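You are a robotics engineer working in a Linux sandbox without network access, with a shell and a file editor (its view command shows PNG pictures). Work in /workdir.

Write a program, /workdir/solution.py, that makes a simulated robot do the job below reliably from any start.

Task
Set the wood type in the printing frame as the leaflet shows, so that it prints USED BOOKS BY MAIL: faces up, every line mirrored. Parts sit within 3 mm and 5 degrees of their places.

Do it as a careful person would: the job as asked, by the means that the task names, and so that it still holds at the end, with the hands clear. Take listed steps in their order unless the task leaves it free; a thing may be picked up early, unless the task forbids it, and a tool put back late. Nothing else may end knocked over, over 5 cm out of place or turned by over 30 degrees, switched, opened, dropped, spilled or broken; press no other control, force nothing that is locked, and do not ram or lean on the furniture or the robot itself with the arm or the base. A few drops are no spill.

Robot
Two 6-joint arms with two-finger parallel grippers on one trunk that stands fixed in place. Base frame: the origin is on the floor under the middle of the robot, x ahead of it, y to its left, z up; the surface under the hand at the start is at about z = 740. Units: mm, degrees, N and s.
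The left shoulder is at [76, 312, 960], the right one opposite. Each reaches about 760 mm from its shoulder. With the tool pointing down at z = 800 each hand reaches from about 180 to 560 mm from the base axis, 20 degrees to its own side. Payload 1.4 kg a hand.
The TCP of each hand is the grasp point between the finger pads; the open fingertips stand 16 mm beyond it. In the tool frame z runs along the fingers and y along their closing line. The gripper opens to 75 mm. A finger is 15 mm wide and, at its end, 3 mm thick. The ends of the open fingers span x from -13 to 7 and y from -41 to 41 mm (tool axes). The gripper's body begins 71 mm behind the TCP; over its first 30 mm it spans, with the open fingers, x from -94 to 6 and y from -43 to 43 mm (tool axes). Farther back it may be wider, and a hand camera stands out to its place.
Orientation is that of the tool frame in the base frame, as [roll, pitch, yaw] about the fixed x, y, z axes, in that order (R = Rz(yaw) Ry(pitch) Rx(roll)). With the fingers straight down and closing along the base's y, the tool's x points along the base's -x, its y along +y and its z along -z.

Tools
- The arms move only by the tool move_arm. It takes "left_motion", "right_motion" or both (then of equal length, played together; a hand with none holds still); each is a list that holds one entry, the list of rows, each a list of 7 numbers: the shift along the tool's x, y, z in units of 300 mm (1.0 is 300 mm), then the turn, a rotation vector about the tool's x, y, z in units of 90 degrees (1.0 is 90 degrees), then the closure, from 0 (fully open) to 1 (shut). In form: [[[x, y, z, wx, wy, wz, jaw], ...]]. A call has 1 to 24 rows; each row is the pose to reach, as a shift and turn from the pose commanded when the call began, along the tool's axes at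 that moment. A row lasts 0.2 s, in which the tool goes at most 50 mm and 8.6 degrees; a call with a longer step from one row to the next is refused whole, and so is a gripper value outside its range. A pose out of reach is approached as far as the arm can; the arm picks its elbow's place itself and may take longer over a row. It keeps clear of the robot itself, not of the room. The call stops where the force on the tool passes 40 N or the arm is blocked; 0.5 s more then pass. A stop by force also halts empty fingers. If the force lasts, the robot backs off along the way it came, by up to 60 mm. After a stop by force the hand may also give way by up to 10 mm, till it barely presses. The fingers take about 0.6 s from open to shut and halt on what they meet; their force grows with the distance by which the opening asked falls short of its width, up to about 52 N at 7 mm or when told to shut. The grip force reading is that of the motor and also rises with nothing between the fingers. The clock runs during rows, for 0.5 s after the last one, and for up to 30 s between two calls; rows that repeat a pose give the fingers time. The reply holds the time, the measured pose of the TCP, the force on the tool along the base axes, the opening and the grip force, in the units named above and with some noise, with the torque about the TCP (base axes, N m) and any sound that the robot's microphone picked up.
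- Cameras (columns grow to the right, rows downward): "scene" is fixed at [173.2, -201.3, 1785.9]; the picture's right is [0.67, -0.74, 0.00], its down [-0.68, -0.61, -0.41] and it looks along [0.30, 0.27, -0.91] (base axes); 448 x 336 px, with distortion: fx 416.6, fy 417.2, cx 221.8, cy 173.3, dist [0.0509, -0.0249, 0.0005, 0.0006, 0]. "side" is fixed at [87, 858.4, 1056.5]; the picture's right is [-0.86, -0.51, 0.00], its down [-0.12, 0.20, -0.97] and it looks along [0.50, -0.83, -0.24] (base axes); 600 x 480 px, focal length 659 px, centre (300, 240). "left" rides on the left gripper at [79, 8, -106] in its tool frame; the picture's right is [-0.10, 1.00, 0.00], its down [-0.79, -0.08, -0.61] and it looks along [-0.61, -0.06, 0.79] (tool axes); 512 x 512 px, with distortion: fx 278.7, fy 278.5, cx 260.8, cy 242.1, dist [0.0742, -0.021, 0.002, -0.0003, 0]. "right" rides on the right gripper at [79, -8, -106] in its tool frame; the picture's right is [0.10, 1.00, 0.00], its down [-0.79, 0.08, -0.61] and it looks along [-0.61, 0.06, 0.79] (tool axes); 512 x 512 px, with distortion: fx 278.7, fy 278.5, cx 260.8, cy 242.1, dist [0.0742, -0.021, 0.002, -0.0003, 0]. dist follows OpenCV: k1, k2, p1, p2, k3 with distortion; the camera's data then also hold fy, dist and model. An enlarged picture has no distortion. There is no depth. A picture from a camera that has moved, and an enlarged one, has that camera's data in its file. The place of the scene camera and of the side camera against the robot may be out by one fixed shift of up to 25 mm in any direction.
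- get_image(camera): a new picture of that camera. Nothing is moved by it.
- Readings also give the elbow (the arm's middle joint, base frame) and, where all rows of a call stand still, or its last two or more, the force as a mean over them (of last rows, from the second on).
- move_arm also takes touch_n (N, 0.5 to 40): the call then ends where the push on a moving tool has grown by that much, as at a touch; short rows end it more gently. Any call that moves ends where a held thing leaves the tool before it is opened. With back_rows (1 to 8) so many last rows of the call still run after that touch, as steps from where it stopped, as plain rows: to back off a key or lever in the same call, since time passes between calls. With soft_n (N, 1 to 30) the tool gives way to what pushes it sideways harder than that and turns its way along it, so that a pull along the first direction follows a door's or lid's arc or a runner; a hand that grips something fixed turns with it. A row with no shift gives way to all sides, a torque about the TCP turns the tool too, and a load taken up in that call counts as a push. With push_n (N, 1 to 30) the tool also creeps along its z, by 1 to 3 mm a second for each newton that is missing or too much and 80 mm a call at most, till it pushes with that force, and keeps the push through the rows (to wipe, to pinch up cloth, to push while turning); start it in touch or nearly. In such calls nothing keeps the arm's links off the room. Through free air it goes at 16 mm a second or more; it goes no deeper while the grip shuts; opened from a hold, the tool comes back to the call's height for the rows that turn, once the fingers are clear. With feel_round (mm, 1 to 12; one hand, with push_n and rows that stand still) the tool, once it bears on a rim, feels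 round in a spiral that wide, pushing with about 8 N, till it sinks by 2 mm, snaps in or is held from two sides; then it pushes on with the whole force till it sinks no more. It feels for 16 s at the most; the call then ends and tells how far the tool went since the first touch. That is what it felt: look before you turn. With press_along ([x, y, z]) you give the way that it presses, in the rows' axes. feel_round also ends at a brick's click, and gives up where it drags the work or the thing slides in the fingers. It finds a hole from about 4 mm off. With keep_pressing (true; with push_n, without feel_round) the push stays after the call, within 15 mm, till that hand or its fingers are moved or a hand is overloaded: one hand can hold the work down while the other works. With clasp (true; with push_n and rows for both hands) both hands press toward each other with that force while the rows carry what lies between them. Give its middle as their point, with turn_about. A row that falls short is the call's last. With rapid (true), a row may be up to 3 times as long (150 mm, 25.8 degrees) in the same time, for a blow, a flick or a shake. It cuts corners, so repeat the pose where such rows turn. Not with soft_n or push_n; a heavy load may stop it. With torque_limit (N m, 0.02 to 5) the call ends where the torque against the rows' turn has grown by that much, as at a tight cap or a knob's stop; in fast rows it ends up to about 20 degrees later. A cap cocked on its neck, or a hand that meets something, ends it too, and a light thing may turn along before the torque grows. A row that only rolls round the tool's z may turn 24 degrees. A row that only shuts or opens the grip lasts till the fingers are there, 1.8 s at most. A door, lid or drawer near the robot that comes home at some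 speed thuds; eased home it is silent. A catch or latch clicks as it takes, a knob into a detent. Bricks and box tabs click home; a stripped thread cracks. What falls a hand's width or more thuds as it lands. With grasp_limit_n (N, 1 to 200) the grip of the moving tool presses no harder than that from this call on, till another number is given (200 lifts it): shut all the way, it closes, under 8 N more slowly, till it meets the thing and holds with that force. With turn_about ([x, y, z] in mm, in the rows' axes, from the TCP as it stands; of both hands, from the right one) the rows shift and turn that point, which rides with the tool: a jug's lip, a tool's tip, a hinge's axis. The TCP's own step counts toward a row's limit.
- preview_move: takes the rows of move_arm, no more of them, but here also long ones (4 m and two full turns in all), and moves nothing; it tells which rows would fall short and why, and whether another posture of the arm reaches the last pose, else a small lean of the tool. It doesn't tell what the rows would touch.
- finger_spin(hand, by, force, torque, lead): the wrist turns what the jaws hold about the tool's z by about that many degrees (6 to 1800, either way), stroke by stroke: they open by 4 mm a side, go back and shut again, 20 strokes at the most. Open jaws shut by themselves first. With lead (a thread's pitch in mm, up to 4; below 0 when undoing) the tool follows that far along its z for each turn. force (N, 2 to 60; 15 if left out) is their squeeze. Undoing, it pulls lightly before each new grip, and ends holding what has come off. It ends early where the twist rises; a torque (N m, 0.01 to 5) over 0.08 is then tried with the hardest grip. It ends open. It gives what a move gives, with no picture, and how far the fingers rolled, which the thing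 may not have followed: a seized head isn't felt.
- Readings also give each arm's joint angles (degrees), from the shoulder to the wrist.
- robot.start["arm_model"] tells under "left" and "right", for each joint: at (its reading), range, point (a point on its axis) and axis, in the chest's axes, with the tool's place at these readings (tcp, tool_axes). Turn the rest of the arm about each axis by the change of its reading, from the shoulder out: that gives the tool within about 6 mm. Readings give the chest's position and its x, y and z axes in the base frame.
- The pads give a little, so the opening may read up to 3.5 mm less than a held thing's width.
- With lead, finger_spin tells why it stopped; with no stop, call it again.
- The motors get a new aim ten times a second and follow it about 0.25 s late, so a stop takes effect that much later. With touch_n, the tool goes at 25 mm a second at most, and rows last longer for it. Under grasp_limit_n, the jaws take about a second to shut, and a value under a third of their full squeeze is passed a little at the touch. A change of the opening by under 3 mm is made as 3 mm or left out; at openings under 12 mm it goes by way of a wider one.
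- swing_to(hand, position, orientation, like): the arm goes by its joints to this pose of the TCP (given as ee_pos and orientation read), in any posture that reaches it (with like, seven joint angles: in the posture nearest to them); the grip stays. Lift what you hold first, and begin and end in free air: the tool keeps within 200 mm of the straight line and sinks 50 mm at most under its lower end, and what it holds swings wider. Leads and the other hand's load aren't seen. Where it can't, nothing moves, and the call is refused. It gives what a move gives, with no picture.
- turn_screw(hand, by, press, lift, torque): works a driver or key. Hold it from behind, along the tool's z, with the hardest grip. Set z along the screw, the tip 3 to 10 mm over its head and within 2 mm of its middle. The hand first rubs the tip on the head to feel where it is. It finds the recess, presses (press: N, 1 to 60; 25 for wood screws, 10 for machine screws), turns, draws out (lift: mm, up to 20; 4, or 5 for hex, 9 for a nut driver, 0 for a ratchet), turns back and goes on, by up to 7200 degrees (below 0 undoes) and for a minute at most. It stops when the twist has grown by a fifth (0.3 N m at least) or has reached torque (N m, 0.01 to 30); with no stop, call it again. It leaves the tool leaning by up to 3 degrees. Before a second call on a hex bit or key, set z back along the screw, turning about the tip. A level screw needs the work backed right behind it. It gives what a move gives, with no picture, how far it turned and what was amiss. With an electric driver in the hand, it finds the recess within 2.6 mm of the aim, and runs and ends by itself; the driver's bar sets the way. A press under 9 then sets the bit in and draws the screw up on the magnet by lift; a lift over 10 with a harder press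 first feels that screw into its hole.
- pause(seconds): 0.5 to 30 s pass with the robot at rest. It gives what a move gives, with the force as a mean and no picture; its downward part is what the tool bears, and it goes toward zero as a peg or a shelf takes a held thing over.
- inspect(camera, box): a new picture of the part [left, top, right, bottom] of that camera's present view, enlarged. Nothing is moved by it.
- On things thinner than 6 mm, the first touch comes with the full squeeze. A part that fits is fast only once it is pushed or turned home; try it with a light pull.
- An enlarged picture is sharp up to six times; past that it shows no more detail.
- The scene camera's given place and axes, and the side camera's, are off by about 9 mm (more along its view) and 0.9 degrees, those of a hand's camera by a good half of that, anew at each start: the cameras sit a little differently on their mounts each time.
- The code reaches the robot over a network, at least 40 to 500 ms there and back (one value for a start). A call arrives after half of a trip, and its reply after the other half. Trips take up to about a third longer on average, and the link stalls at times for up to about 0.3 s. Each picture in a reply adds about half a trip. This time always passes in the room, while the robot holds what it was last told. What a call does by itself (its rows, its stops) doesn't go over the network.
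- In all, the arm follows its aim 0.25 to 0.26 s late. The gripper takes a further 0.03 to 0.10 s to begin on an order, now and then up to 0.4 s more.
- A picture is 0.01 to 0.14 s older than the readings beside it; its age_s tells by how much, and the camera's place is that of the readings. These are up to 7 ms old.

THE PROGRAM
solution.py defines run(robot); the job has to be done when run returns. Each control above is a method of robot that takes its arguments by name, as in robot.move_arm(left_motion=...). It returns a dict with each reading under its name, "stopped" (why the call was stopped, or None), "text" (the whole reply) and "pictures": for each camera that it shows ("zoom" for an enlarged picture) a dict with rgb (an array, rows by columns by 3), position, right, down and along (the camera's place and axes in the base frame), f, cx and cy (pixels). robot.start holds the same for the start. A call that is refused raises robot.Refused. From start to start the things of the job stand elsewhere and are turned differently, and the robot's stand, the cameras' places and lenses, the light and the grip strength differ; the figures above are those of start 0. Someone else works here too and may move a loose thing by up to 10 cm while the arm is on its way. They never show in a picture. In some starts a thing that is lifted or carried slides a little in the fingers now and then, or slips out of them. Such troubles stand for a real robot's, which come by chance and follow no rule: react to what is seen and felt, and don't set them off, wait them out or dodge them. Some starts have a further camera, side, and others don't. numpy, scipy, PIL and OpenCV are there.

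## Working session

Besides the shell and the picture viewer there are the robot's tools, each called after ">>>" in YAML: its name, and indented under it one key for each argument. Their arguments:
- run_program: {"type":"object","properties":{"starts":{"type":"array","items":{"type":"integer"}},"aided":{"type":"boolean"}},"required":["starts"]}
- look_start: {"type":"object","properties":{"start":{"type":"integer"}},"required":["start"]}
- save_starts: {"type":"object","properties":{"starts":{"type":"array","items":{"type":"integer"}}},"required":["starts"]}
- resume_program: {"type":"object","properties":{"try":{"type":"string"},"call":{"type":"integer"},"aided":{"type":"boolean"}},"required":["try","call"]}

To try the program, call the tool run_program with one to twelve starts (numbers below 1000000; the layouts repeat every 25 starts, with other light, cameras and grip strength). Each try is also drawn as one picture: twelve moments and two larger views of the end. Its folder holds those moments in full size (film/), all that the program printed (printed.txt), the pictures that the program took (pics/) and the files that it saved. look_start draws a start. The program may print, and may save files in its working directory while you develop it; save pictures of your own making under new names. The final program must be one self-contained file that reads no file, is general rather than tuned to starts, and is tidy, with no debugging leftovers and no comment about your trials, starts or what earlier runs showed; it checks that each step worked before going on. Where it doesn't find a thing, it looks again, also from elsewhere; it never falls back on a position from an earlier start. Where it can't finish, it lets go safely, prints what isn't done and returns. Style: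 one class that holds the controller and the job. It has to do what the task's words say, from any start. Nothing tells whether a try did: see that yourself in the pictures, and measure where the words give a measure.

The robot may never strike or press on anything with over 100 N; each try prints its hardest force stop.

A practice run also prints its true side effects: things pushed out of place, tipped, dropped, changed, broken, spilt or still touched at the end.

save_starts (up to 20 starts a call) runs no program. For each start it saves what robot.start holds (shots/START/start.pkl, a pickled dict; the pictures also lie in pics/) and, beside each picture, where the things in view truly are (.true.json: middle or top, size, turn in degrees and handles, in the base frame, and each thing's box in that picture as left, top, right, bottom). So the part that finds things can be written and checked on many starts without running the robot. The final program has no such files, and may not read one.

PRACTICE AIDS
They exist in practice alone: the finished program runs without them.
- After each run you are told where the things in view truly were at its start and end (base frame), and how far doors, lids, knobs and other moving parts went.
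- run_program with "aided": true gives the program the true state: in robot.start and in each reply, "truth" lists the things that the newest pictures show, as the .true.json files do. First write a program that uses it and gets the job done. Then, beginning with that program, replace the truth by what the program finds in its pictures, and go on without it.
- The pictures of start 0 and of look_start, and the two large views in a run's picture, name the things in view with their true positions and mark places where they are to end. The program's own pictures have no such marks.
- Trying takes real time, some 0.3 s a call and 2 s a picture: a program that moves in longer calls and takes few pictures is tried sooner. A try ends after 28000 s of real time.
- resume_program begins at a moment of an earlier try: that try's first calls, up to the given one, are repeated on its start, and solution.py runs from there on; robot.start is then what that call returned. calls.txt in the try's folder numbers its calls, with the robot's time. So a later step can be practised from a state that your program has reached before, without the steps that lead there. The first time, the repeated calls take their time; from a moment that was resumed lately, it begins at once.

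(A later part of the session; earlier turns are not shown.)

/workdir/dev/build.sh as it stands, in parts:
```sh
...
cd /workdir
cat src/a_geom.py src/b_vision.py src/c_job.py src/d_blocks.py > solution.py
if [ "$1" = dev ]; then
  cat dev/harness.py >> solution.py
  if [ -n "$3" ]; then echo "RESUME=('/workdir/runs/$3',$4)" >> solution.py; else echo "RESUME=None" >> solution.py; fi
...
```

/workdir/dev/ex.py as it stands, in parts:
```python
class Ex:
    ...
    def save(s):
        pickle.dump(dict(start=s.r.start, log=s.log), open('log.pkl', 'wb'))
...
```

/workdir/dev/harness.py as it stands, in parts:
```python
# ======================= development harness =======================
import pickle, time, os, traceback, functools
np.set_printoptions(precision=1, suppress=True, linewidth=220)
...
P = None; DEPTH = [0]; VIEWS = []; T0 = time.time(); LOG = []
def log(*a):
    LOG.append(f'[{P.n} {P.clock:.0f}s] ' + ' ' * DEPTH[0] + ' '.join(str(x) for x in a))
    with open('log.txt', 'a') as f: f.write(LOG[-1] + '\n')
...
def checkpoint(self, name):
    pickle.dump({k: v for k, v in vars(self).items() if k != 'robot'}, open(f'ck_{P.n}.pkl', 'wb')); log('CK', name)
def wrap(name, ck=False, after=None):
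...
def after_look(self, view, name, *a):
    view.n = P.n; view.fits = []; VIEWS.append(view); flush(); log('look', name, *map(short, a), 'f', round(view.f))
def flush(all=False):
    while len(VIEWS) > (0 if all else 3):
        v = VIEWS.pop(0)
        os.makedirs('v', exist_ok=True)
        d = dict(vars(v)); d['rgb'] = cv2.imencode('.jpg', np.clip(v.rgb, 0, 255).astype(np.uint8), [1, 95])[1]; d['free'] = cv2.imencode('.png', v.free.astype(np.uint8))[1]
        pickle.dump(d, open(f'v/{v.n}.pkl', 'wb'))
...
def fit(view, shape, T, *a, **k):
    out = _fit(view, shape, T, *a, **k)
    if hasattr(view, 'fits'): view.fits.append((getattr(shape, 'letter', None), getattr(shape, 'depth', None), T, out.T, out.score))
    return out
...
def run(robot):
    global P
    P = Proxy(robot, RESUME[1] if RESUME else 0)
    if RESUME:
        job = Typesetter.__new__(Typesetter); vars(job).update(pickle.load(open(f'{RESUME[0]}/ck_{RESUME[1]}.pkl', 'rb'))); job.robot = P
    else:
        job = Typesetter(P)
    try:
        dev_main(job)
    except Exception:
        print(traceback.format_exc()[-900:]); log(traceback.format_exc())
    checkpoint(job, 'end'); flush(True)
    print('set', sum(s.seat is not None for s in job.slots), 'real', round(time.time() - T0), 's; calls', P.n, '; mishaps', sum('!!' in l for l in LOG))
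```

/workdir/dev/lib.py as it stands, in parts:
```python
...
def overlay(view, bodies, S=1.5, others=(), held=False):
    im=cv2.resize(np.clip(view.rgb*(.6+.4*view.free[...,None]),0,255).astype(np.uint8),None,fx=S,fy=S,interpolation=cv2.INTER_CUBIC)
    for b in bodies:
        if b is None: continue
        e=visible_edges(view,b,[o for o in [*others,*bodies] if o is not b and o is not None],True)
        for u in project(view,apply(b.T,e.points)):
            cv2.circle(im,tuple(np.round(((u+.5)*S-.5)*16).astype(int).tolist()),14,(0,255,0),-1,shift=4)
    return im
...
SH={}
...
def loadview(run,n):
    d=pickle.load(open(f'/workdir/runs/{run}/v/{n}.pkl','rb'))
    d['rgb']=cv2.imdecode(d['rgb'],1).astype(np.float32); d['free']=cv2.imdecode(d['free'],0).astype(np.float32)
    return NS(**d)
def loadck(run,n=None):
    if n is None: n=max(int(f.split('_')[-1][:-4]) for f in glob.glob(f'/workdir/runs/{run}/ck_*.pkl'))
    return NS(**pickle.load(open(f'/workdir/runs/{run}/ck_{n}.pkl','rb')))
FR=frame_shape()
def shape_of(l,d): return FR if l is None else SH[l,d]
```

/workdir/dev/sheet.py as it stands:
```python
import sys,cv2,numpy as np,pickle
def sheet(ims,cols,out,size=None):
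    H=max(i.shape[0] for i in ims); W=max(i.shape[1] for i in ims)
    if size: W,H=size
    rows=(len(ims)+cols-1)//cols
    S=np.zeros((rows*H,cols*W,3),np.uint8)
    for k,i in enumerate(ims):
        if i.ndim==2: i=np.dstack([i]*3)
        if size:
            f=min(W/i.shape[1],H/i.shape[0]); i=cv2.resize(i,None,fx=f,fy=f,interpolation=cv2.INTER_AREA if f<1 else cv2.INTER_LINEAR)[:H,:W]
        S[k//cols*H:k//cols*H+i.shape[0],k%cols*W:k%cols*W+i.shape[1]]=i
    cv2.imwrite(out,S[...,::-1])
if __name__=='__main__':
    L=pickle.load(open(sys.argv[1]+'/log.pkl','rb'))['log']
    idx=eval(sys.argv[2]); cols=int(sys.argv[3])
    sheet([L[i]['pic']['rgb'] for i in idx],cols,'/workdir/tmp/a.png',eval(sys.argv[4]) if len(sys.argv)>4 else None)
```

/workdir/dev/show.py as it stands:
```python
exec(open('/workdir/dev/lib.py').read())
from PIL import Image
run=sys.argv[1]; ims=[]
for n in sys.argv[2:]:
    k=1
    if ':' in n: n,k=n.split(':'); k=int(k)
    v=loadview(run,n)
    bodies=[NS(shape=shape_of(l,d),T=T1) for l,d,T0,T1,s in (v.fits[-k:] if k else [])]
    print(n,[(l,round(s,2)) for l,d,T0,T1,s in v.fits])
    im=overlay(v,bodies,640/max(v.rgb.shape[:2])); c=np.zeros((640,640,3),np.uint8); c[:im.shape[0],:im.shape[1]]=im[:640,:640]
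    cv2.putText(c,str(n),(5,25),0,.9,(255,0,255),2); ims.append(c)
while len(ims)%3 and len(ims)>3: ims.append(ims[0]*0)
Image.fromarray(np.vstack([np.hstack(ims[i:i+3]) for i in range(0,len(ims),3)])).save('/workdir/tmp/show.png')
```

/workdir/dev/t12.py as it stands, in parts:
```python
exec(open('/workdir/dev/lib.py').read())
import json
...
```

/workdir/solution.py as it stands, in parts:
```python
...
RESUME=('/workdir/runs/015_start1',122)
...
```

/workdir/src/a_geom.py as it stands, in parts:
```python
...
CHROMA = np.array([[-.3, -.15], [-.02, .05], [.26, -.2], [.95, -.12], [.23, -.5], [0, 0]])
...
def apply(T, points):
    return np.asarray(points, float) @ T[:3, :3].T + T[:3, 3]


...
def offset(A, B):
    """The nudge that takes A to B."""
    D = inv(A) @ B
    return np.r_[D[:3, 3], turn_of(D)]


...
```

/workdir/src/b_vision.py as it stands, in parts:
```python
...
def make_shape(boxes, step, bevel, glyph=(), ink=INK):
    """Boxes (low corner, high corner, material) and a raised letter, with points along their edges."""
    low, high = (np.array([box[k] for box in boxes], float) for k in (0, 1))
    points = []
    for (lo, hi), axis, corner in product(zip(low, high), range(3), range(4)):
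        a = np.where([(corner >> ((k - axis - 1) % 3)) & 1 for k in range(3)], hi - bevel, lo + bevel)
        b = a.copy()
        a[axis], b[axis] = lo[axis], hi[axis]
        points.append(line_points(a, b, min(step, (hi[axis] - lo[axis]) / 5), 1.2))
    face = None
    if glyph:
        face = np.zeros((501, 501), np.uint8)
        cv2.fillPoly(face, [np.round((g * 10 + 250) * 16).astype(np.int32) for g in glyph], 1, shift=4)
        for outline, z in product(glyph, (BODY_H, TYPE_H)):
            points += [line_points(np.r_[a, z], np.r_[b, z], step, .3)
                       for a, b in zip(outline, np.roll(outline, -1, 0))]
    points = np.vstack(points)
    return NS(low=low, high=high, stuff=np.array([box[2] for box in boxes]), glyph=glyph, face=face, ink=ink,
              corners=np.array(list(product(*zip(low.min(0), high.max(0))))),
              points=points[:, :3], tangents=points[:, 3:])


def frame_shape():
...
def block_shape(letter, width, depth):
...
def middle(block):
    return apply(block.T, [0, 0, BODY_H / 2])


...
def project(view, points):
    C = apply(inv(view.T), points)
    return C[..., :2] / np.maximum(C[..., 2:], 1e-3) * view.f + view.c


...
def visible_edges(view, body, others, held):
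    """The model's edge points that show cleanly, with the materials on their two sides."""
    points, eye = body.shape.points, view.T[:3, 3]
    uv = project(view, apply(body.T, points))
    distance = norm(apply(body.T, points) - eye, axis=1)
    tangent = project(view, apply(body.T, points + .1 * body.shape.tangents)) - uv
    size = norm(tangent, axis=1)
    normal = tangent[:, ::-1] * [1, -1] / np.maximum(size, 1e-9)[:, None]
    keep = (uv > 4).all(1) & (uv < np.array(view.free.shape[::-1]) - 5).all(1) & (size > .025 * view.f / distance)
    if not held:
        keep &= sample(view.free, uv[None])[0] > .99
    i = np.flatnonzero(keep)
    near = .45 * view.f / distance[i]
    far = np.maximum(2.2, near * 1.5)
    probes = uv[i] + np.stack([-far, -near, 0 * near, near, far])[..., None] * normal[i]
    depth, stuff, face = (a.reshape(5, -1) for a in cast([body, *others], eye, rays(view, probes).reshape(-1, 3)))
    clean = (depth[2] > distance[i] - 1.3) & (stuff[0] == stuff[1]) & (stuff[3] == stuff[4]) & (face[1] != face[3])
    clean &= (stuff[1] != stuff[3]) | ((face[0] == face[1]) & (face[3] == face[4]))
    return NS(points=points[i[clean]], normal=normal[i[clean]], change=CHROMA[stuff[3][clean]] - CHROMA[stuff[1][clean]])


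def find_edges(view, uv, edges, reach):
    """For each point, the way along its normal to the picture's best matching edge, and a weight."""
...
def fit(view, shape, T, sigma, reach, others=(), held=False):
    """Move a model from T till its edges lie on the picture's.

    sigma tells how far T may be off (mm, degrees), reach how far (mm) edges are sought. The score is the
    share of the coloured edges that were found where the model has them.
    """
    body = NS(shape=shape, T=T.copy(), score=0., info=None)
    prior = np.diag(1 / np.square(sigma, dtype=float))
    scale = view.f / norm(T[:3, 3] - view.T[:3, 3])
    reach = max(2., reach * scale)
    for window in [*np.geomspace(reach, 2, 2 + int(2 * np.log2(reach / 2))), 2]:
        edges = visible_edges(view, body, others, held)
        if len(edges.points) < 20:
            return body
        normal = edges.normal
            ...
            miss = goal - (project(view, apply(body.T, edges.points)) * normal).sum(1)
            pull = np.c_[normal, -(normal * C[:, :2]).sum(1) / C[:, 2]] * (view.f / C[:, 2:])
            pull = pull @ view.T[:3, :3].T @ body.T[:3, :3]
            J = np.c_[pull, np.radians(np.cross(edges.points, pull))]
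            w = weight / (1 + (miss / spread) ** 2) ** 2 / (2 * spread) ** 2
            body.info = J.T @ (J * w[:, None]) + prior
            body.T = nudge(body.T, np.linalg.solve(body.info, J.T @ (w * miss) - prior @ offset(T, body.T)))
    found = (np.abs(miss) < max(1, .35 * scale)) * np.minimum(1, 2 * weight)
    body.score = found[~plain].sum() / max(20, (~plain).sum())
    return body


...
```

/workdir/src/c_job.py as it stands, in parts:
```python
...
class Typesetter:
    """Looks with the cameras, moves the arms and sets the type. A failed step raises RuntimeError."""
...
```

```bash
cd /workdir && cut -c1-170 runs/017_start1/log.txt | grep  "advance\|hold \|held\|seat\|row\|!!" | grep -v cost | head -120; tail -40 runs/017_start1/log.txt | grep -v File | cut -c1-200 | head -24; python3 dev/show.py 017_start1 262:0 262:1 259:1
```

```text
[122 0s] CK advance
[122 0s] advance slot(star,-67,59)
[133 249s]   hold [ -0.1  -7.1 -27.1 -28.2   0.5   0.2] score 0.67 9
[136 254s] CK advance
[136 254s] advance slot(star,-67,59)
[147 277s]     row [ 0.3  1.6  3.1  0.5  0.1 -0.3] 0.87
[147 277s]     hold [ -2.7   0.1 -25.5  -0.3  -1.   -0.2] score 0.89 3
[147 277s]    held [ 2.3  0.5 29.3  8.3 -1.3 -0.2]
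[149 279s]     row [ 0.   0.6  3.4  0.3  0.2 -0.1] 0.82
[149 279s]     hold [ -2.6  -0.1 -25.2  -0.6  -0.8  -0.2] score 0.81 3
[149 279s]    held [ 4.8  3.2 17.6  8.8 -0.  -0.3]
[151 283s]    row [-0.7  0.9  2.6  0.3  0.2 -0.2] 0.82
[151 283s]    hold [ -3.3   0.3 -25.7  -0.3  -0.2  -0. ] score 0.74 11
[151 283s]   held [ 2.8 -0.1  6.4  1.4  0.8  0.4]
[155 288s]   row [-0.9  1.8  3.3  0.6  0.2 -0.3] 0.8
[155 288s]   seat slot(star,-67,59) True [ 0.  -0.2 -0.1 -0.1  0.  -0.3] 0.86
[155 288s] CK advance
[155 288s] advance slot(D,-38,59)
[168 322s]     row [ 0.   2.  -1.3  0.3  0.3  0.2] 0.87
[168 322s]     hold [  2.3  -0.8 -27.8  -0.3   1.8  -0.2] score 0.82 3
[168 322s]    held [ 4.1 -0.  33.6  8.2  1.4 -0.4]
[170 324s]     row [-1.3  1.2 -1.3  0.3  0.3 -0. ] 0.88
[170 324s]     hold [  2.4  -1.3 -27.2  -0.4   1.9  -0.2] score 0.76 3
[170 324s]    held [ 4.3  3.2 18.1  9.4  0.2  0. ]
[172 328s]    row [ 0.7  0.1 -1.5 -0.   0.3  0.1] 0.84
[172 328s]    hold [  2.1  -1.1 -27.2  -0.2   1.5  -0.3] score 0.64 11
[172 328s]   held [ 2.1 -0.4  2.7  0.8 -0.6 -0. ]
[176 334s]   row [-0.2 -0.2 -1.   0.1  0.3 -0. ] 0.79
[176 334s]   seat slot(D,-38,59) True [ 0.2 -0.1  0.3  0.1  0.1 -0.1] 0.75
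[176 334s] CK advance
[176 334s] advance slot(E,-14,59)
[190 365s]     row [-0.2  1.4  1.4  0.8  0.2 -0.2] 0.93
[190 365s]     hold [  0.4   0.4 -27.2   0.2 -12.   -0.1] score 0.79 3
[190 365s]    held [ 3.7  1.6 30.1  8.3 -1.4  0.2]
[193 368s]     row [ 0.1  0.7  1.2  0.8  0.2 -0. ] 0.88
[193 368s]     hold [  0.7   0.5 -27.6   0.2 -12.1  -0.1] score 0.64 11
[193 368s]    held [ 3.4  2.9 17.1  9.  -0.3 -0.2]
[195 373s]    row [ 0.3  1.2  1.2  0.2  0.1 -0.1] 0.89
[195 373s]    hold [  0.4   0.2 -27.6  -0.1 -12.1   0. ] score 0.67 11
[195 373s]   held [ 3.5 -0.2  3.9  1.3  0.3 -0. ]
[199 379s]   row [-0.7  2.   1.9  0.5  0.2 -0.2] 0.9
[199 379s]   seat slot(E,-14,59) True [ 0.1  0.1 -0.5 -0.3 -0.5  0.4] 0.7
[199 379s] CK advance
[199 379s] advance slot(S,9,59)
[215 409s]     row [ 0.2  2.   1.1  0.7 -0.1 -0.3] 0.94
[215 409s]     hold [ -1.7   0.2 -26.9  -0.6  -0.9  -0.1] score 0.63 11
[215 409s]    held [ 3.1  0.  31.8  7.6  0.   0.6]
[218 413s]     row [ 0.2  0.9  1.2  0.5 -0.  -0.1] 0.81
[218 413s]     hold [ -2.3  -0.3 -27.   -1.2  -0.6  -0.2] score 0.62 11
[218 413s]    held [ 3.6  3.3 17.6  8.7  0.1 -0.3]
[220 418s]    row [-0.1  0.8  1.1  0.3 -0.1 -0.2] 0.85
[220 418s]    hold [ -2.8   0.2 -27.3  -0.9   0.2  -0.2] score 0.66 11
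[220 418s]   held [ 3.9 -0.2  2.8  1.3  0.7  0.1]
[224 424s]   row [-0.1  1.9  1.6  0.5 -0.1 -0.3] 0.89
[224 424s]   seat slot(S,9,59) True [ 0.4 -0.4  0.1 -0.3  0.5 -0.1] 0.79
[224 424s] CK advance
[224 424s] advance slot(U,35,59)
[236 446s]     row [ 0.7  1.1  0.7  0.5 -0.2 -0.2] 0.84
[236 446s]     hold [ -2.8   0.2 -27.5   0.1  -0.2   0. ] score 0.88 3
[236 446s]    held [ 2.8  1.7 30.2  8.6 -0.9  0.1]
[240 451s]     row [ 0.7  1.5  0.9  0.6 -0.2 -0.3] 0.75
[240 451s]     hold [ -2.8   0.1 -27.5  -0.1  -0.3   0.2] score 0.72 11
[240 451s]    held [ 3.7  2.1 17.1  8.9 -0.2  0.1]
[242 456s]    row [-0.4  1.7  1.   0.2  0.  -0.4] 0.8
[242 456s]    hold [ -3.2   0.1 -27.5  -0.   -0.2   0.1] score 0.71 11
[242 456s]   held [ 5.9 -0.4  4.2  1.7 -0.   0. ]
[246 462s]   row [-0.3  2.5  1.1  0.4 -0.2 -0.3] 0.78
[246 462s]   seat slot(U,35,59) True [ 1.3 -0.   0.  -0.2 -0.6  0.3] 0.77
[246 462s] CK advance
[246 462s] advance slot(star,65,59)
[262 493s]    !! measure_hold RuntimeError('the star block is not seen between the fingers')
[262 493s]   !! put_down RuntimeError('the star block is not seen between the fingers')
[262 493s]  !! advance RuntimeError('the star block is not seen between the fingers')
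    job.advance(empty[0])
  File "solution.py", line 1340, in advance
[254 480s]   drive right 1 <[ 635.3 -141.4  802. ] ty1.1 t35.9> miss [ 0.2 -0.8 -0.4] [-0.   0.  -0.1] lead [ 0.8  0.8  1.8  0.2 -0.3  0. ] F [-0.1, -0.9, 0.7] w 48.4
[254 480s]   sight right {shape=star T=<[ 644.  -141.2  745.4] y-88.9 t0.0> score=1.00}
[255 480s]    look right [ 644.  -141.2  755.4] 60 f 563
[255 480s]    -> True
[256 482s]   drive right 1 <[ 635.3 -141.3  771.4] ty1.1 t35.9> miss [0.2 1.1 2.7] [ 0.  -0.2  0. ] lead [ 0.8  0.8  1.8  0.2 -0.3  0. ] F [-0.8, -0.9, 0.6] w 48.4
[257 484s]   drive right 1 <[ 635.3 -141.3  771.4] ty1.1 t35.9> miss [0.1 1.2 2.7] [ 0.  -0.2  0. ] lead [ 0.7 -0.3 -0.9  0.2 -0.1  0. ] F [-1.3, 1.4, 0.5] w 48.4
[258 485s]   drive right 1 <[ 635.3 -141.3  771.4] ty1.1 t35.9> miss [0.1 0.  0.5] [ 0.  -0.2 -0.1] lead [ 0.6 -0.4 -1.3  0.2  0.   0.1] F [0.8, 0.0, -0.1] w 48.4
[259 487s]   grip right (0, 20) 31.2 16.3
[260 489s]   drive right 1 <[ 635.6 -141.2  811.6] ty1.0 t36.2> miss [ 0.2 -0.8 -3.9] [-0.1  0.2 -0.1] lead [ 0.4  0.4  2.6  0.3 -0.2  0.2] F [-0.2, 0.4, -0.5] w 31.2
[260 489s]   -> True
[260 489s]  put_down right <[ 371. -188.  740.] y-0.0 t0.0>
[261 493s]   drive right 16 <[ 371.  -196.6  796.5] ty90.0 t35.9> miss [ 0.2 -0.1  2.2] [-0.2 -0.3 -0. ] lead [0.2 0.5 0.4 0.5 0.1 0.2] F [0.0, 0.7, -0.2] w 31.2
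[262 493s]   look right [ 371.3 -188.   786.5] 50 f 665
[262 493s]    !! measure_hold RuntimeError('the star block is not seen between the fingers')
[262 493s]   !! put_down RuntimeError('the star block is not seen between the fingers')
[262 493s]  !! advance RuntimeError('the star block is not seen between the fingers')
[262 493s] Traceback (most recent call last):
    dev_main(job)
    ~~~~~~~~^^^^^
    job.advance(empty[0])
    ~~~~~~~~~~~^^^^^^^^^^
    out = f(self, *a, **k)
    self.put_down(move.way.arm, move.rest)
    ~~~~~~~~~~~~~^^^^^^^^^^^^^^^^^^^^^^^^^
262 [('*', np.float64(0.44)), ('*', np.float64(0.42)), ('*', np.float64(0.35)), ('*', np.float64(0.47)), ('*', np.float64(0.41)), ('*', np.float64(0.35)), ('*', np.float64(0.15)), ('*', np.float64(0.18)), ('*', np.float64(0.32))]
262 [('*', np.float64(0.44)), ('*', np.float64(0.42)), ('*', np.float64(0.35)), ('*', np.float64(0.47)), ('*', np.float64(0.41)), ('*', np.float64(0.35)), ('*', np.float64(0.15)), ('*', np.float64(0.18)), ('*', np.float64(0.32))]Traceback (most recent call last):
  File "/workdir/dev/show.py", line 7, in <module>
    v=loadview(run,n)
  File "<string>", line 18, in loadview
FileNotFoundError: [Errno 2] No such file or directory: '/workdir/runs/017_start1/v/259.pkl'
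```

View /workdir/tmp/show.png

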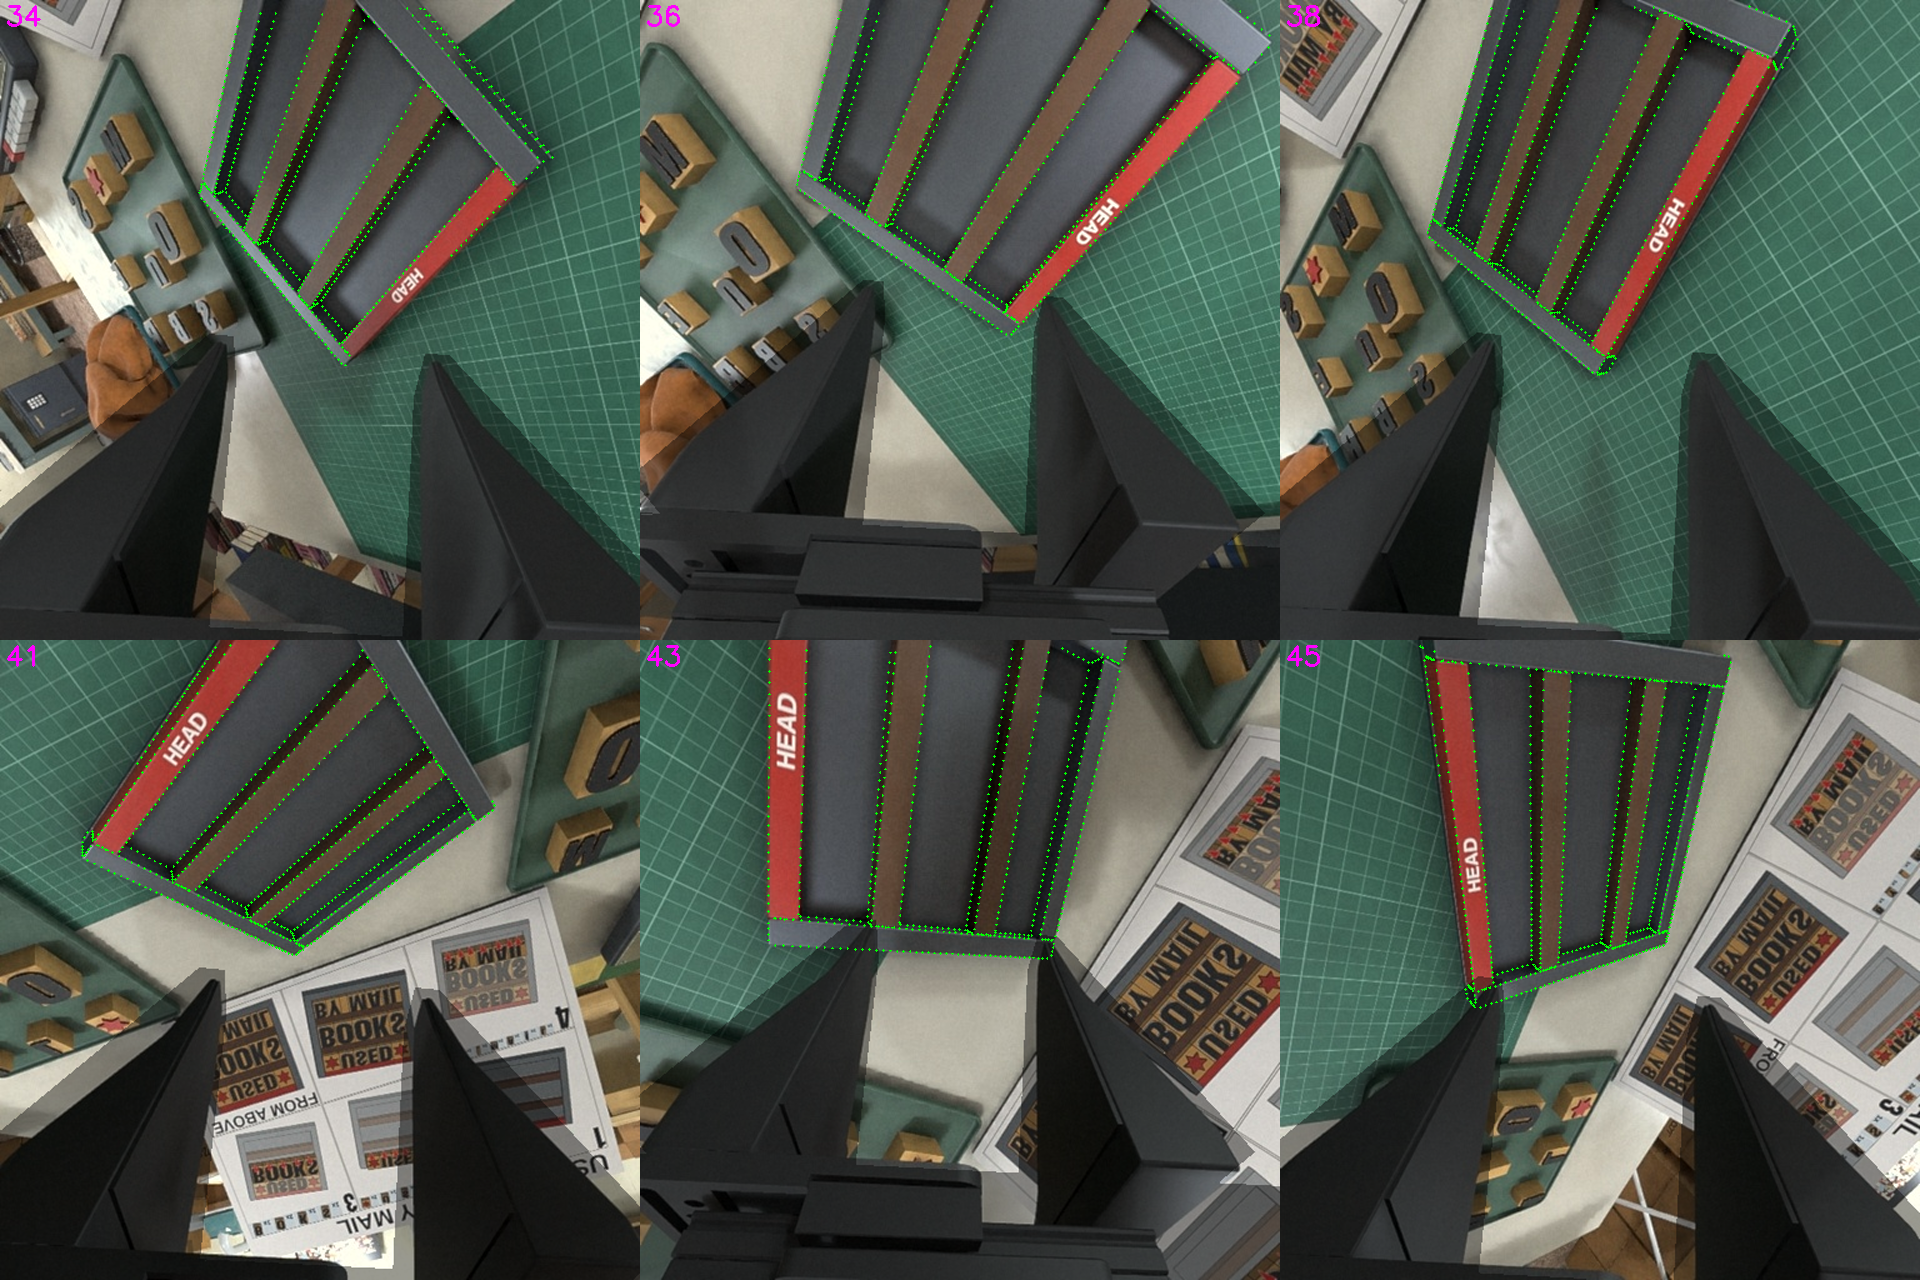

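```bash
cd /workdir && cat > dev/show.py <<'E'
exec(open('/workdir/dev/lib.py').read())
from PIL import Image
import os
if os.path.exists('/workdir/tmp/show.png'): os.remove('/workdir/tmp/show.png')
run=sys.argv[1]; ims=[]; S=int(os.environ.get('S',480))
for n in sys.argv[2:]:
    k='b'
    if ':' in n: n,k=n.split(':')
    v=loadview(run,n)
    if k=='b':
        blocks=[f for f in v.fits if f[0] is not None]; frames=[f for f in v.fits if f[0] is None]
        fits=frames[-1:]+([max(blocks,key=lambda f:f[4])] if blocks else [])
    else: fits=v.fits[-int(k):] if int(k) else []
    bodies=[NS(shape=shape_of(l,d),T=T1) for l,d,T0,T1,s in fits]
    print(n,' '.join(f'{l}:{s:.2f}' for l,d,T0,T1,s in v.fits[:14]))
    im=overlay(v,bodies,S/max(v.rgb.shape[:2])); c=np.zeros((S,S,3),np.uint8); c[:im.shape[0],:im.shape[1]]=im[:S,:S]
    cv2.putText(c,str(n),(5,25),0,.9,(255,0,255),2); ims.append(c)
while len(ims)%3 and len(ims)>3: ims.append(ims[0]*0)
Image.fromarray(np.vstack([np.hstack(ims[i:i+3]) for i in range(0,len(ims),3)])).save('/workdir/tmp/show.png')
E
python3 dev/show.py 017_start1 262:0 262 133 218 220 224
```

```text
262 *:0.44 *:0.42 *:0.35 *:0.47 *:0.41 *:0.35 *:0.15 *:0.18 *:0.32
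262 *:0.44 *:0.42 *:0.35 *:0.47 *:0.41 *:0.35 *:0.15 *:0.18 *:0.32
133 *:0.67 *:0.56 *:0.61 *:0.60 *:0.39 *:0.60 *:0.14 *:0.22 *:0.31
218 None:0.78 None:0.81 S:0.62 S:0.51 S:0.52 S:0.62 S:0.46 S:0.52 S:0.62 S:0.39 S:0.54
220 None:0.91 None:0.85 S:0.63 S:0.47 S:0.65 S:0.64 S:0.46 S:0.66 S:0.63 S:0.46 S:0.65
224 None:0.84 None:0.89 S:0.77 S:0.79
```

View /workdir/tmp/show.png

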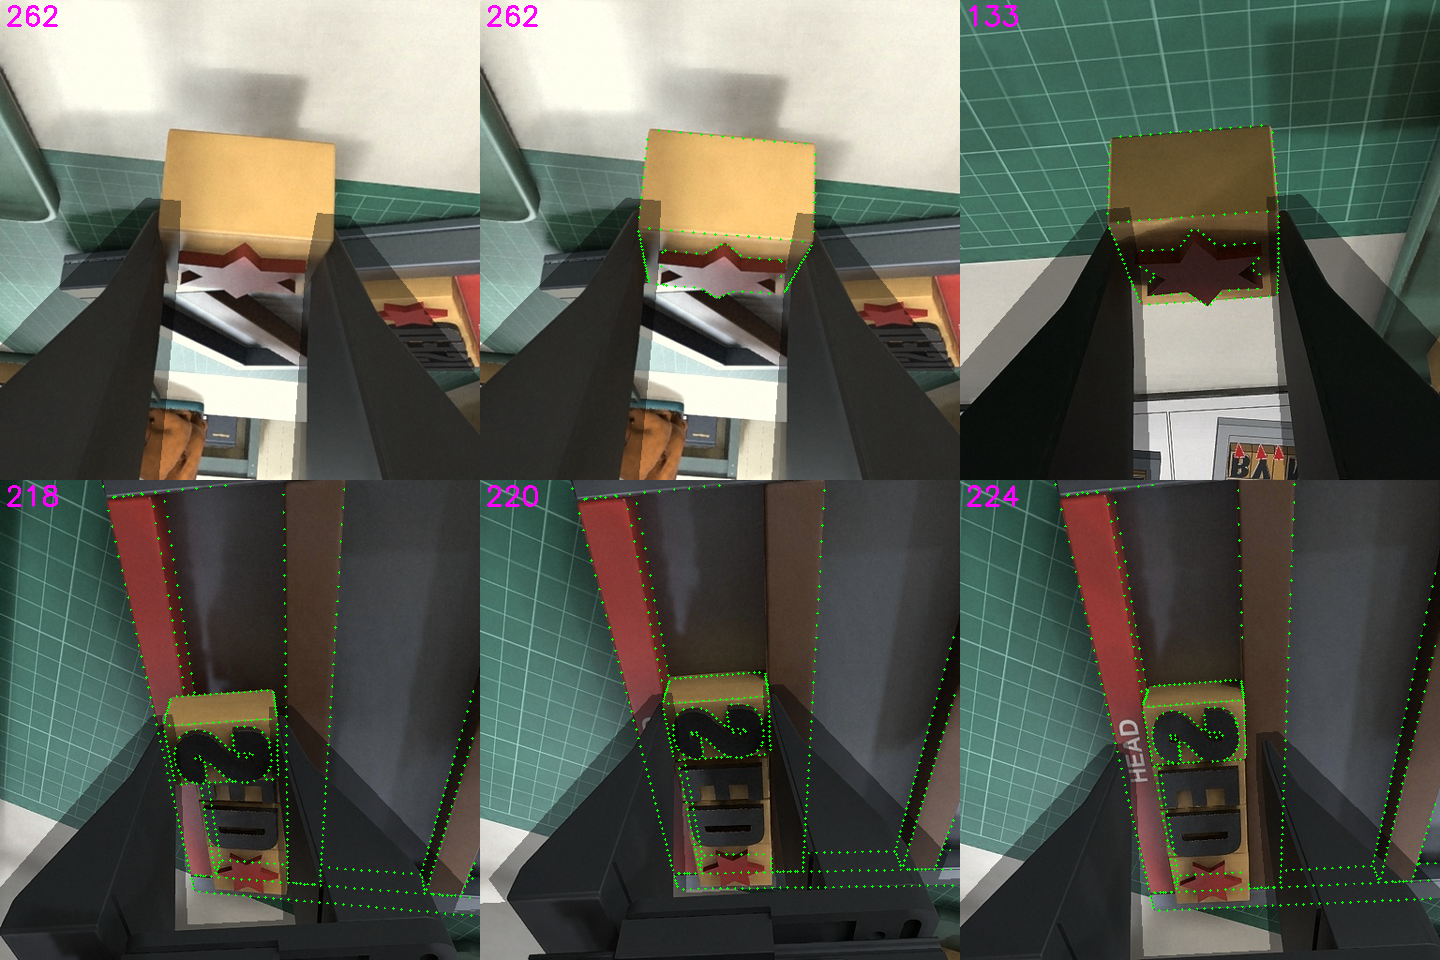

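```bash
cd /workdir && python3 - <<'E'
import re
p='src/b_vision.py'; s=open(p).read()
s=s.replace("""    face = None
    if glyph:
""","""    face, box_points = None, sum(map(len, points))
    if glyph:
""")
s=s.replace("""              points=points[:, :3], tangents=points[:, 3:])""","""              points=points[:, :3], tangents=points[:, 3:], on_box=np.arange(len(points)) < box_points)""")
s=s.replace("""    return NS(points=points[i[clean]], normal=normal[i[clean]], change=CHROMA[stuff[3][clean]] - CHROMA[stuff[1][clean]])""","""    return NS(points=points[i[clean]], on_box=body.shape.on_box[i[clean]], normal=normal[i[clean]],
              change=CHROMA[stuff[3][clean]] - CHROMA[stuff[1][clean]])""")
s=s.replace("body = NS(shape=shape, T=T.copy(), score=0., info=None)","body = NS(shape=shape, T=T.copy(), score=0., outline=0., info=None)")
s=s.replace("""    body.score = found[~plain].sum() / max(20, (~plain).sum())
""","""    body.score, body.outline = (found[use].sum() / max(20, use.sum()) for use in (~plain, ~plain & edges.on_box))
""")
s=s.replace("""    share of the coloured edges that were found where the model has them.
""","""    share of the coloured edges that were found where the model has them; outline leaves out the letter's.
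""")
open(p,'w').write(s)
E
cat > dev/t13.py <<'E'
exec(open('/workdir/dev/lib.py').read())
run=sys.argv[1]
for n in sys.argv[2:]:
    v=loadview(run,n)
    fr=[f for f in v.fits if f[0] is None]
    others=[NS(shape=FR,T=fr[-1][3])] if fr else []
    out=[]
    for l,d,T0,T1,s in v.fits:
        if l is None: continue
        b=fit(v,SH[l,d],T0,[1.5,4,4,6,1.5,1.5] if not fr else [4,1.5,4,1.5,6,1.5],3.5,others,held=True)
        out.append(b)
    best=max(out,key=lambda b:b.score+b.outline)
    print(n,' '.join(f'{b.score:.2f}/{b.outline:.2f}({norm(offset(best.T,b.T)[:3]):.1f},{norm(offset(best.T,b.T)[3:]):.1f})' for b in out))
E
python3 dev/t13.py 017_start1 262 133 218 220 215 193 195 172 242
```

```text
262 0.38/0.34(4.1,13.1) 0.40/0.45(3.0,5.3) 0.30/0.34(6.2,21.8) 0.39/0.34(4.0,12.9) 0.49/0.67(0.0,0.0) 0.21/0.29(6.8,24.3) 0.14/0.19(8.2,13.9) 0.12/0.17(8.4,2.1) 0.27/0.31(6.7,23.6)
133 0.58/0.67(1.7,1.2) 0.53/0.52(4.0,4.1) 0.59/0.68(1.5,1.1) 0.59/0.68(1.6,1.2) 0.34/0.49(3.7,12.3) 0.60/0.71(0.0,0.0) 0.13/0.19(6.0,2.7) 0.20/0.25(6.7,13.6) 0.30/0.45(3.8,9.3)
218 0.50/0.41(0.0,0.0) 0.41/0.29(1.7,7.4) 0.33/0.13(3.4,8.7) 0.49/0.40(0.2,0.2) 0.40/0.28(1.6,7.6) 0.34/0.13(2.4,5.9) 0.49/0.40(0.4,0.2) 0.40/0.40(4.2,6.8) 0.30/0.15(4.2,11.7)
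220 0.41/0.24(0.7,0.5) 0.35/0.14(2.1,8.9) 0.38/0.14(3.5,8.6) 0.42/0.23(1.1,0.6) 0.36/0.13(2.1,9.0) 0.42/0.14(4.8,9.4) 0.42/0.25(0.0,0.0) 0.33/0.13(2.7,9.5) 0.35/0.16(3.0,8.5)
215 0.40/0.29(0.6,0.3) 0.29/0.17(1.6,7.2) 0.31/0.12(3.8,10.8) 0.40/0.30(0.0,0.0) 0.30/0.18(1.4,7.3) 0.19/0.24(2.1,11.8) 0.35/0.23(1.6,0.7) 0.32/0.22(2.8,7.0) 0.29/0.11(3.9,11.1)
193 0.52/0.28(0.2,0.1) 0.40/0.18(4.4,9.8) 0.37/0.16(4.1,10.3) 0.52/0.28(0.0,0.0) 0.38/0.18(2.9,9.3) 0.36/0.12(5.0,10.0) 0.52/0.26(0.4,0.2) 0.29/0.28(3.5,13.0) 0.38/0.22(3.9,10.7)
195 0.44/0.17(5.3,12.8) 0.29/0.06(8.2,25.8) 0.32/0.12(3.8,1.0) 0.41/0.16(5.9,13.4) 0.28/0.08(8.2,21.9) 0.33/0.17(4.5,2.6) 0.44/0.16(5.0,12.6) 0.29/0.05(8.4,26.0) 0.36/0.27(0.0,0.0)
172 0.31/0.05(2.9,10.0) 0.34/0.08(0.9,1.1) 0.33/0.00(7.6,20.4) 0.31/0.05(3.0,10.1) 0.35/0.08(0.0,0.0) 0.32/0.00(7.7,20.0) 0.31/0.05(2.7,10.1) 0.28/0.07(1.3,2.0) 0.26/0.06(6.8,21.1)
242 0.51/0.28(0.0,0.0) 0.36/0.15(2.4,9.3) 0.38/0.18(2.8,7.5) 0.50/0.28(0.4,0.2) 0.30/0.10(4.8,14.6) 0.37/0.15(3.1,8.1) 0.51/0.27(0.3,0.1) 0.33/0.10(3.4,9.9) 0.36/0.20(3.1,7.6)
```

```bash
cd /workdir && ls runs/017_start1/pics | head -8; ls runs/017_start1/pics | wc -l; ls runs/017_start1/v | wc -l; du -sh runs/017_start1/*; df -h /workdir | tail -1; sed -n 120,135p runs/017_start1/calls.txt | cut -c1-150
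```

```text
152_zoom.json
152_zoom.png
155_zoom.json
155_zoom.png
157_zoom.json
157_zoom.png
164_zoom.json
164_zoom.png
70
34
8.0K	runs/017_start1/calls.txt
5.9M	runs/017_start1/ck_122.pkl
5.9M	runs/017_start1/ck_136.pkl
5.9M	runs/017_start1/ck_143.pkl
5.9M	runs/017_start1/ck_155.pkl
5.9M	runs/017_start1/ck_164.pkl
5.9M	runs/017_start1/ck_176.pkl
5.9M	runs/017_start1/ck_186.pkl
5.9M	runs/017_start1/ck_199.pkl
5.9M	runs/017_start1/ck_212.pkl
5.9M	runs/017_start1/ck_224.pkl
5.9M	runs/017_start1/ck_233.pkl
5.9M	runs/017_start1/ck_246.pkl
5.9M	runs/017_start1/ck_262.pkl
2.9M	runs/017_start1/film
1.4M	runs/017_start1/film.png
32K	runs/017_start1/log.txt
13M	runs/017_start1/pics
4.0K	runs/017_start1/printed.txt
76K	runs/017_start1/solution.py
2.4M	runs/017_start1/v
/dev/vda        252G  2.3G   79G   3% /
120 227.9 s inspect
121 228.7 s inspect
122 229.4 s inspect
123 231.0 s move_arm
124 235.0 s move_arm
125 235.4 s inspect
126 237.4 s move_arm
127 237.7 s inspect
128 239.7 s move_arm
129 240.9 s move_arm
130 243.1 s move_arm
131 244.8 s move_arm
132 248.6 s move_arm
133 249.0 s inspect
134 250.9 s move_arm
135 252.1 s move_arm
```

```bash
cd /workdir && python3 - <<'E'
p='dev/harness.py'; s=open(p).read()
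s=s.replace("import pickle, time,","import gzip, pickle, time,")
s=s.replace("open(f'ck_{P.n}.pkl', 'wb')); log('CK', name)","f := gzip.open(f'ck_{P.n}.pkl', 'wb', 1)); f.close(); log('CK', name)")
s=s.replace("pickle.load(open(f'{RESUME[0]}/ck_{RESUME[1]}.pkl', 'rb'))","pickle.load((gzip.open if open(fn := f'{RESUME[0]}/ck_{RESUME[1]}.pkl', 'rb').read(1) == b'\\x1f' else open)(fn, 'rb'))")
s=s.replace("view.n = P.n; view.fits = [];","view.n = P.n; view.fits = []; view.gain = self.gains[name]; view.name = name;")
s=s.replace("d['rgb'] = cv2.imencode('.jpg', np.clip(v.rgb, 0, 255).astype(np.uint8), [1, 95])[1]; ","d['rgb'] = None; ")
s=s.replace("view.fits.append((getattr(shape, 'letter', None), getattr(shape, 'depth', None), T, out.T, out.score))","view.fits.append((getattr(shape, 'letter', None), getattr(shape, 'depth', None), T, out.T, out.score)); view.last = (a[:2], [(getattr(o.shape, 'letter', None), getattr(o.shape, 'depth', None), o.T) for o in (a[2] if len(a) > 2 else ())])")
s+="""
def upgrade(job):
    for key, shape in [*job.shapes.items(), (None, job.frame.shape)]:
        vars(shape).update(vars(block_shape(shape.letter, shape.width, shape.depth) if key else frame_shape()))
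    for k, v in vars(Typesetter(job.robot)).items() if 'pictures' in job.robot.start and len(job.robot.start['pictures']) > 2 else ():
        vars(job).setdefault(k, v)
"""
s=s.replace("job.robot = P\n","job.robot = P; upgrade(job)\n")
open(p,'w').write(s)
p='dev/lib.py'; s=open(p).read()
s=s.replace("d['rgb']=cv2.imdecode(d['rgb'],1).astype(np.float32); ","d['rgb']=(cv2.imread(f'/workdir/runs/{run}/pics/{int(n):03d}_zoom.png')[...,::-1]*d.get('gain',1)).astype(np.float32); ")
s=s.replace("return NS(**pickle.load(open(f'/workdir/runs/{run}/ck_{n}.pkl','rb')))","import gzip; fn=f'/workdir/runs/{run}/ck_{n}.pkl'\n    return NS(**pickle.load((gzip.open if open(fn,'rb').read(1)==b'\\x1f' else open)(fn,'rb')))")
s+='''
def found_overlay(view,b,others,S=2,held=True):
    im=cv2.resize(np.clip(view.rgb*1.3,0,255).astype(np.uint8),None,fx=S,fy=S,interpolation=cv2.INTER_CUBIC)
    e=visible_edges(view,b,others,held); uv=project(view,apply(b.T,e.points)); way,w,plain=find_edges(view,uv,e,2)
    scale=view.f/norm(b.T[:3,3]-view.T[:3,3])
    for u,wa,ww,p in zip(uv,way,w,plain):
        col=(0,0,255) if p else (0,255,0) if abs(wa)<max(1,.35*scale) and ww>.25 else (255,255,0) if ww>.25 else (255,0,0)
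        cv2.circle(im,tuple(np.round(((u+.5)*S-.5)*16).astype(int).tolist()),24,col,-1,shift=4)
    return im
'''
open(p,'w').write(s)
E
cat > dev/t13.py <<'E'
exec(open('/workdir/dev/lib.py').read())
from PIL import Image
run=sys.argv[1]; ims=[]
for n in sys.argv[2:]:
    v=loadview(run,n)
    ck=loadck(run,max(int(f.split('_')[-1][:-4]) for f in glob.glob(f'/workdir/runs/{run}/ck_*.pkl') if int(f.split('_')[-1][:-4])<=int(n)))
    fr=[f for f in v.fits if f[0] is None]
    others=[NS(shape=FR,T=fr[-1][3])]+[NS(shape=SH[s.shape.letter,s.shape.depth],T=fr[-1][3]@s.seat) for s in ck.slots if s.seat is not None] if fr else []
    l,d,T0,T1,s=max([f for f in v.fits if f[0] is not None],key=lambda f:f[4])
    b=NS(shape=SH[l,d],T=T1); S=2.5*600/v.f*1.2
    im=found_overlay(v,b,others,S); c=project(v,middle(b))*S
    ims.append(cv2.getRectSubPix(im,(480,480),tuple(c.tolist())))
Image.fromarray(np.vstack([np.hstack(ims[i:i+3]) for i in range(0,len(ims),3)])).save('/workdir/tmp/show.png')
E
python3 dev/t13.py 017_start1 262 133 218 195 172 242
```

```text
[ WARN:0@0.419] global loadsave.cpp:275 findDecoder imread_('/workdir/runs/017_start1/pics/262_zoom.png'): can't open/read file: check file path/integrity
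Traceback (most recent call last):
  File "/workdir/dev/t13.py", line 5, in <module>
    v=loadview(run,n)
  File "<string>", line 19, in loadview
TypeError: 'NoneType' object is not subscriptable
```

View /workdir/tmp/show.png

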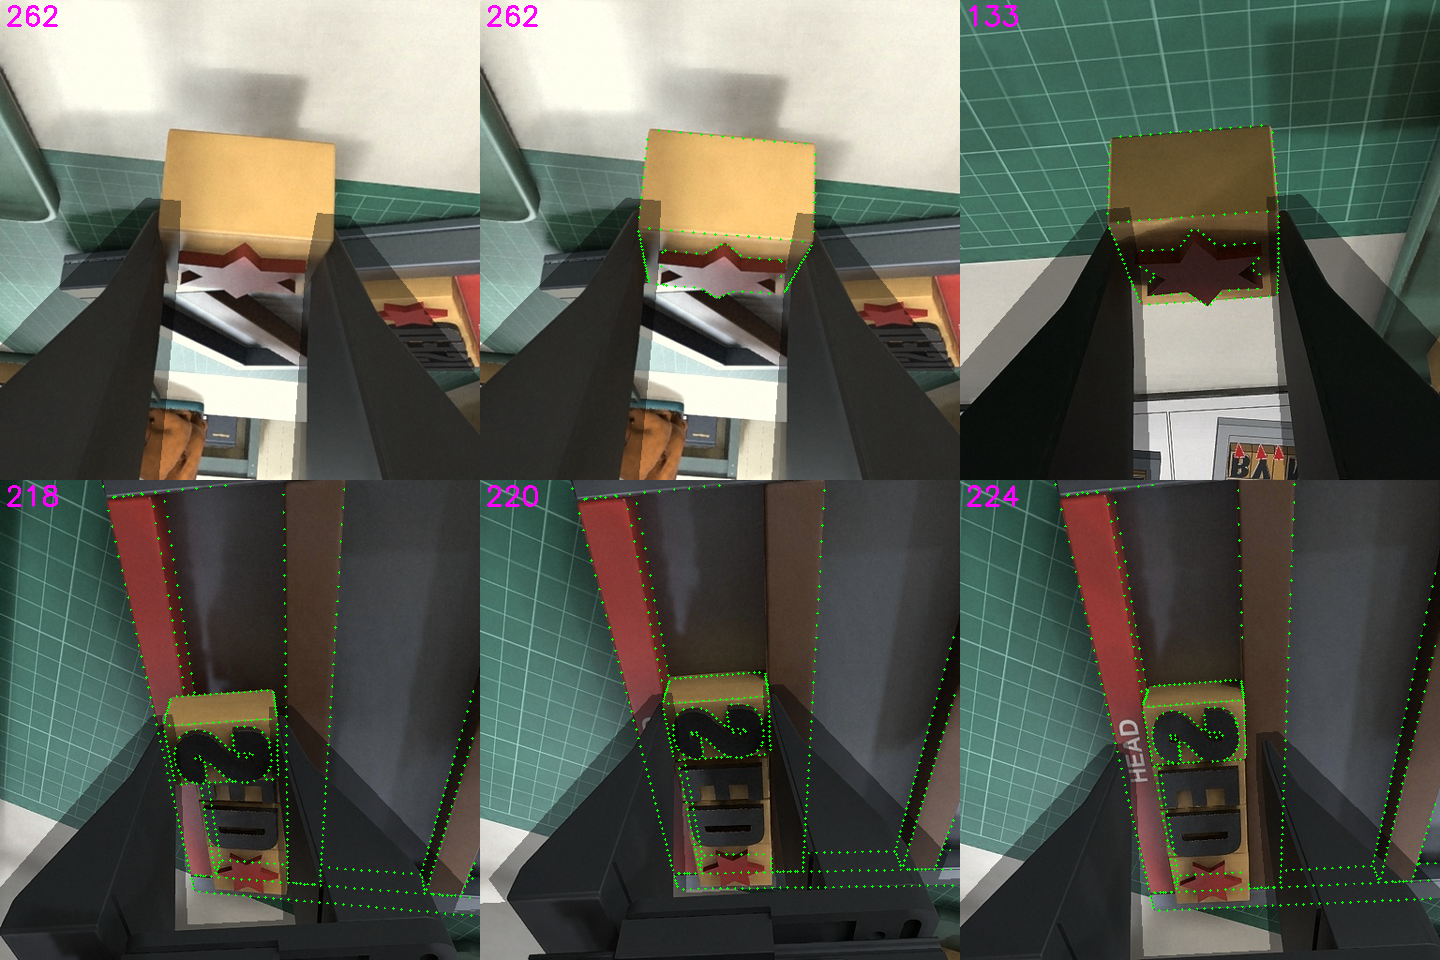

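```bash
cd /workdir && ls runs/017_start1/pics/*.png | xargs -n1 basename | tr '\n' ' '; echo; ls runs/017_start1/v | sort -n | tr '\n' ' '; cat runs/017_start1/pics/152_zoom.json
```

```text
152_zoom.png 155_zoom.png 157_zoom.png 164_zoom.png 171_zoom.png 180_zoom.png 182_zoom.png 185_zoom.png 189_zoom.png 195_zoom.png 204_zoom.png 206_zoom.png 208_zoom.png 212_zoom.png 217_zoom.png 219_zoom.png 228_zoom.png 231_zoom.png 233_zoom.png 237_zoom.png 242_zoom.png 246_zoom.png 255_zoom.png 258_zoom.png 260_zoom.png 265_zoom.png 268_zoom.png 270_zoom.png 278_zoom.png 282_zoom.png 284_zoom.png 288_zoom.png 293_zoom.png 298_zoom.png 305_zoom.png 
125.pkl 127.pkl 133.pkl 139.pkl 147.pkl 149.pkl 151.pkl 155.pkl 160.pkl 168.pkl 170.pkl 172.pkl 176.pkl 180.pkl 182.pkl 190.pkl 193.pkl 195.pkl 199.pkl 203.pkl 207.pkl 215.pkl 218.pkl 220.pkl 224.pkl 227.pkl 229.pkl 236.pkl 240.pkl 242.pkl 246.pkl 250.pkl 255.pkl 262.pkl {"position": [109.5, -42.1, 1787.9], "right": [0.1939, -0.981, 0.0], "down": [-0.909, -0.1797, -0.3761], "along": [0.369, 0.0729, -0.9266], "f": 1971.2, "cx": 618.6, "cy": 421.7, "age_s": 0.046}
```

```bash
cd /workdir && python3 - <<'E'
p='dev/harness.py'; s=open(p).read()
s=s.replace("d['rgb'] = None; ","d['rgb'] = cv2.imencode('.jpg', np.clip(v.rgb / v.gain + .5, 0, 255).astype(np.uint8), [1, 98, cv2.IMWRITE_JPEG_SAMPLING_FACTOR, cv2.IMWRITE_JPEG_SAMPLING_FACTOR_444])[1]; ")
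open(p,'w').write(s)
p='dev/lib.py'; s=open(p).read()
s=s.replace("cv2.imread(f'/workdir/runs/{run}/pics/{int(n):03d}_zoom.png')[...,::-1]","cv2.imdecode(d['rgb'],1)")
open(p,'w').write(s)
E
rm tmp/show.png; python3 dev/t13.py 017_start1 262 133 218 195 172 242
```

```text
(no output)
```

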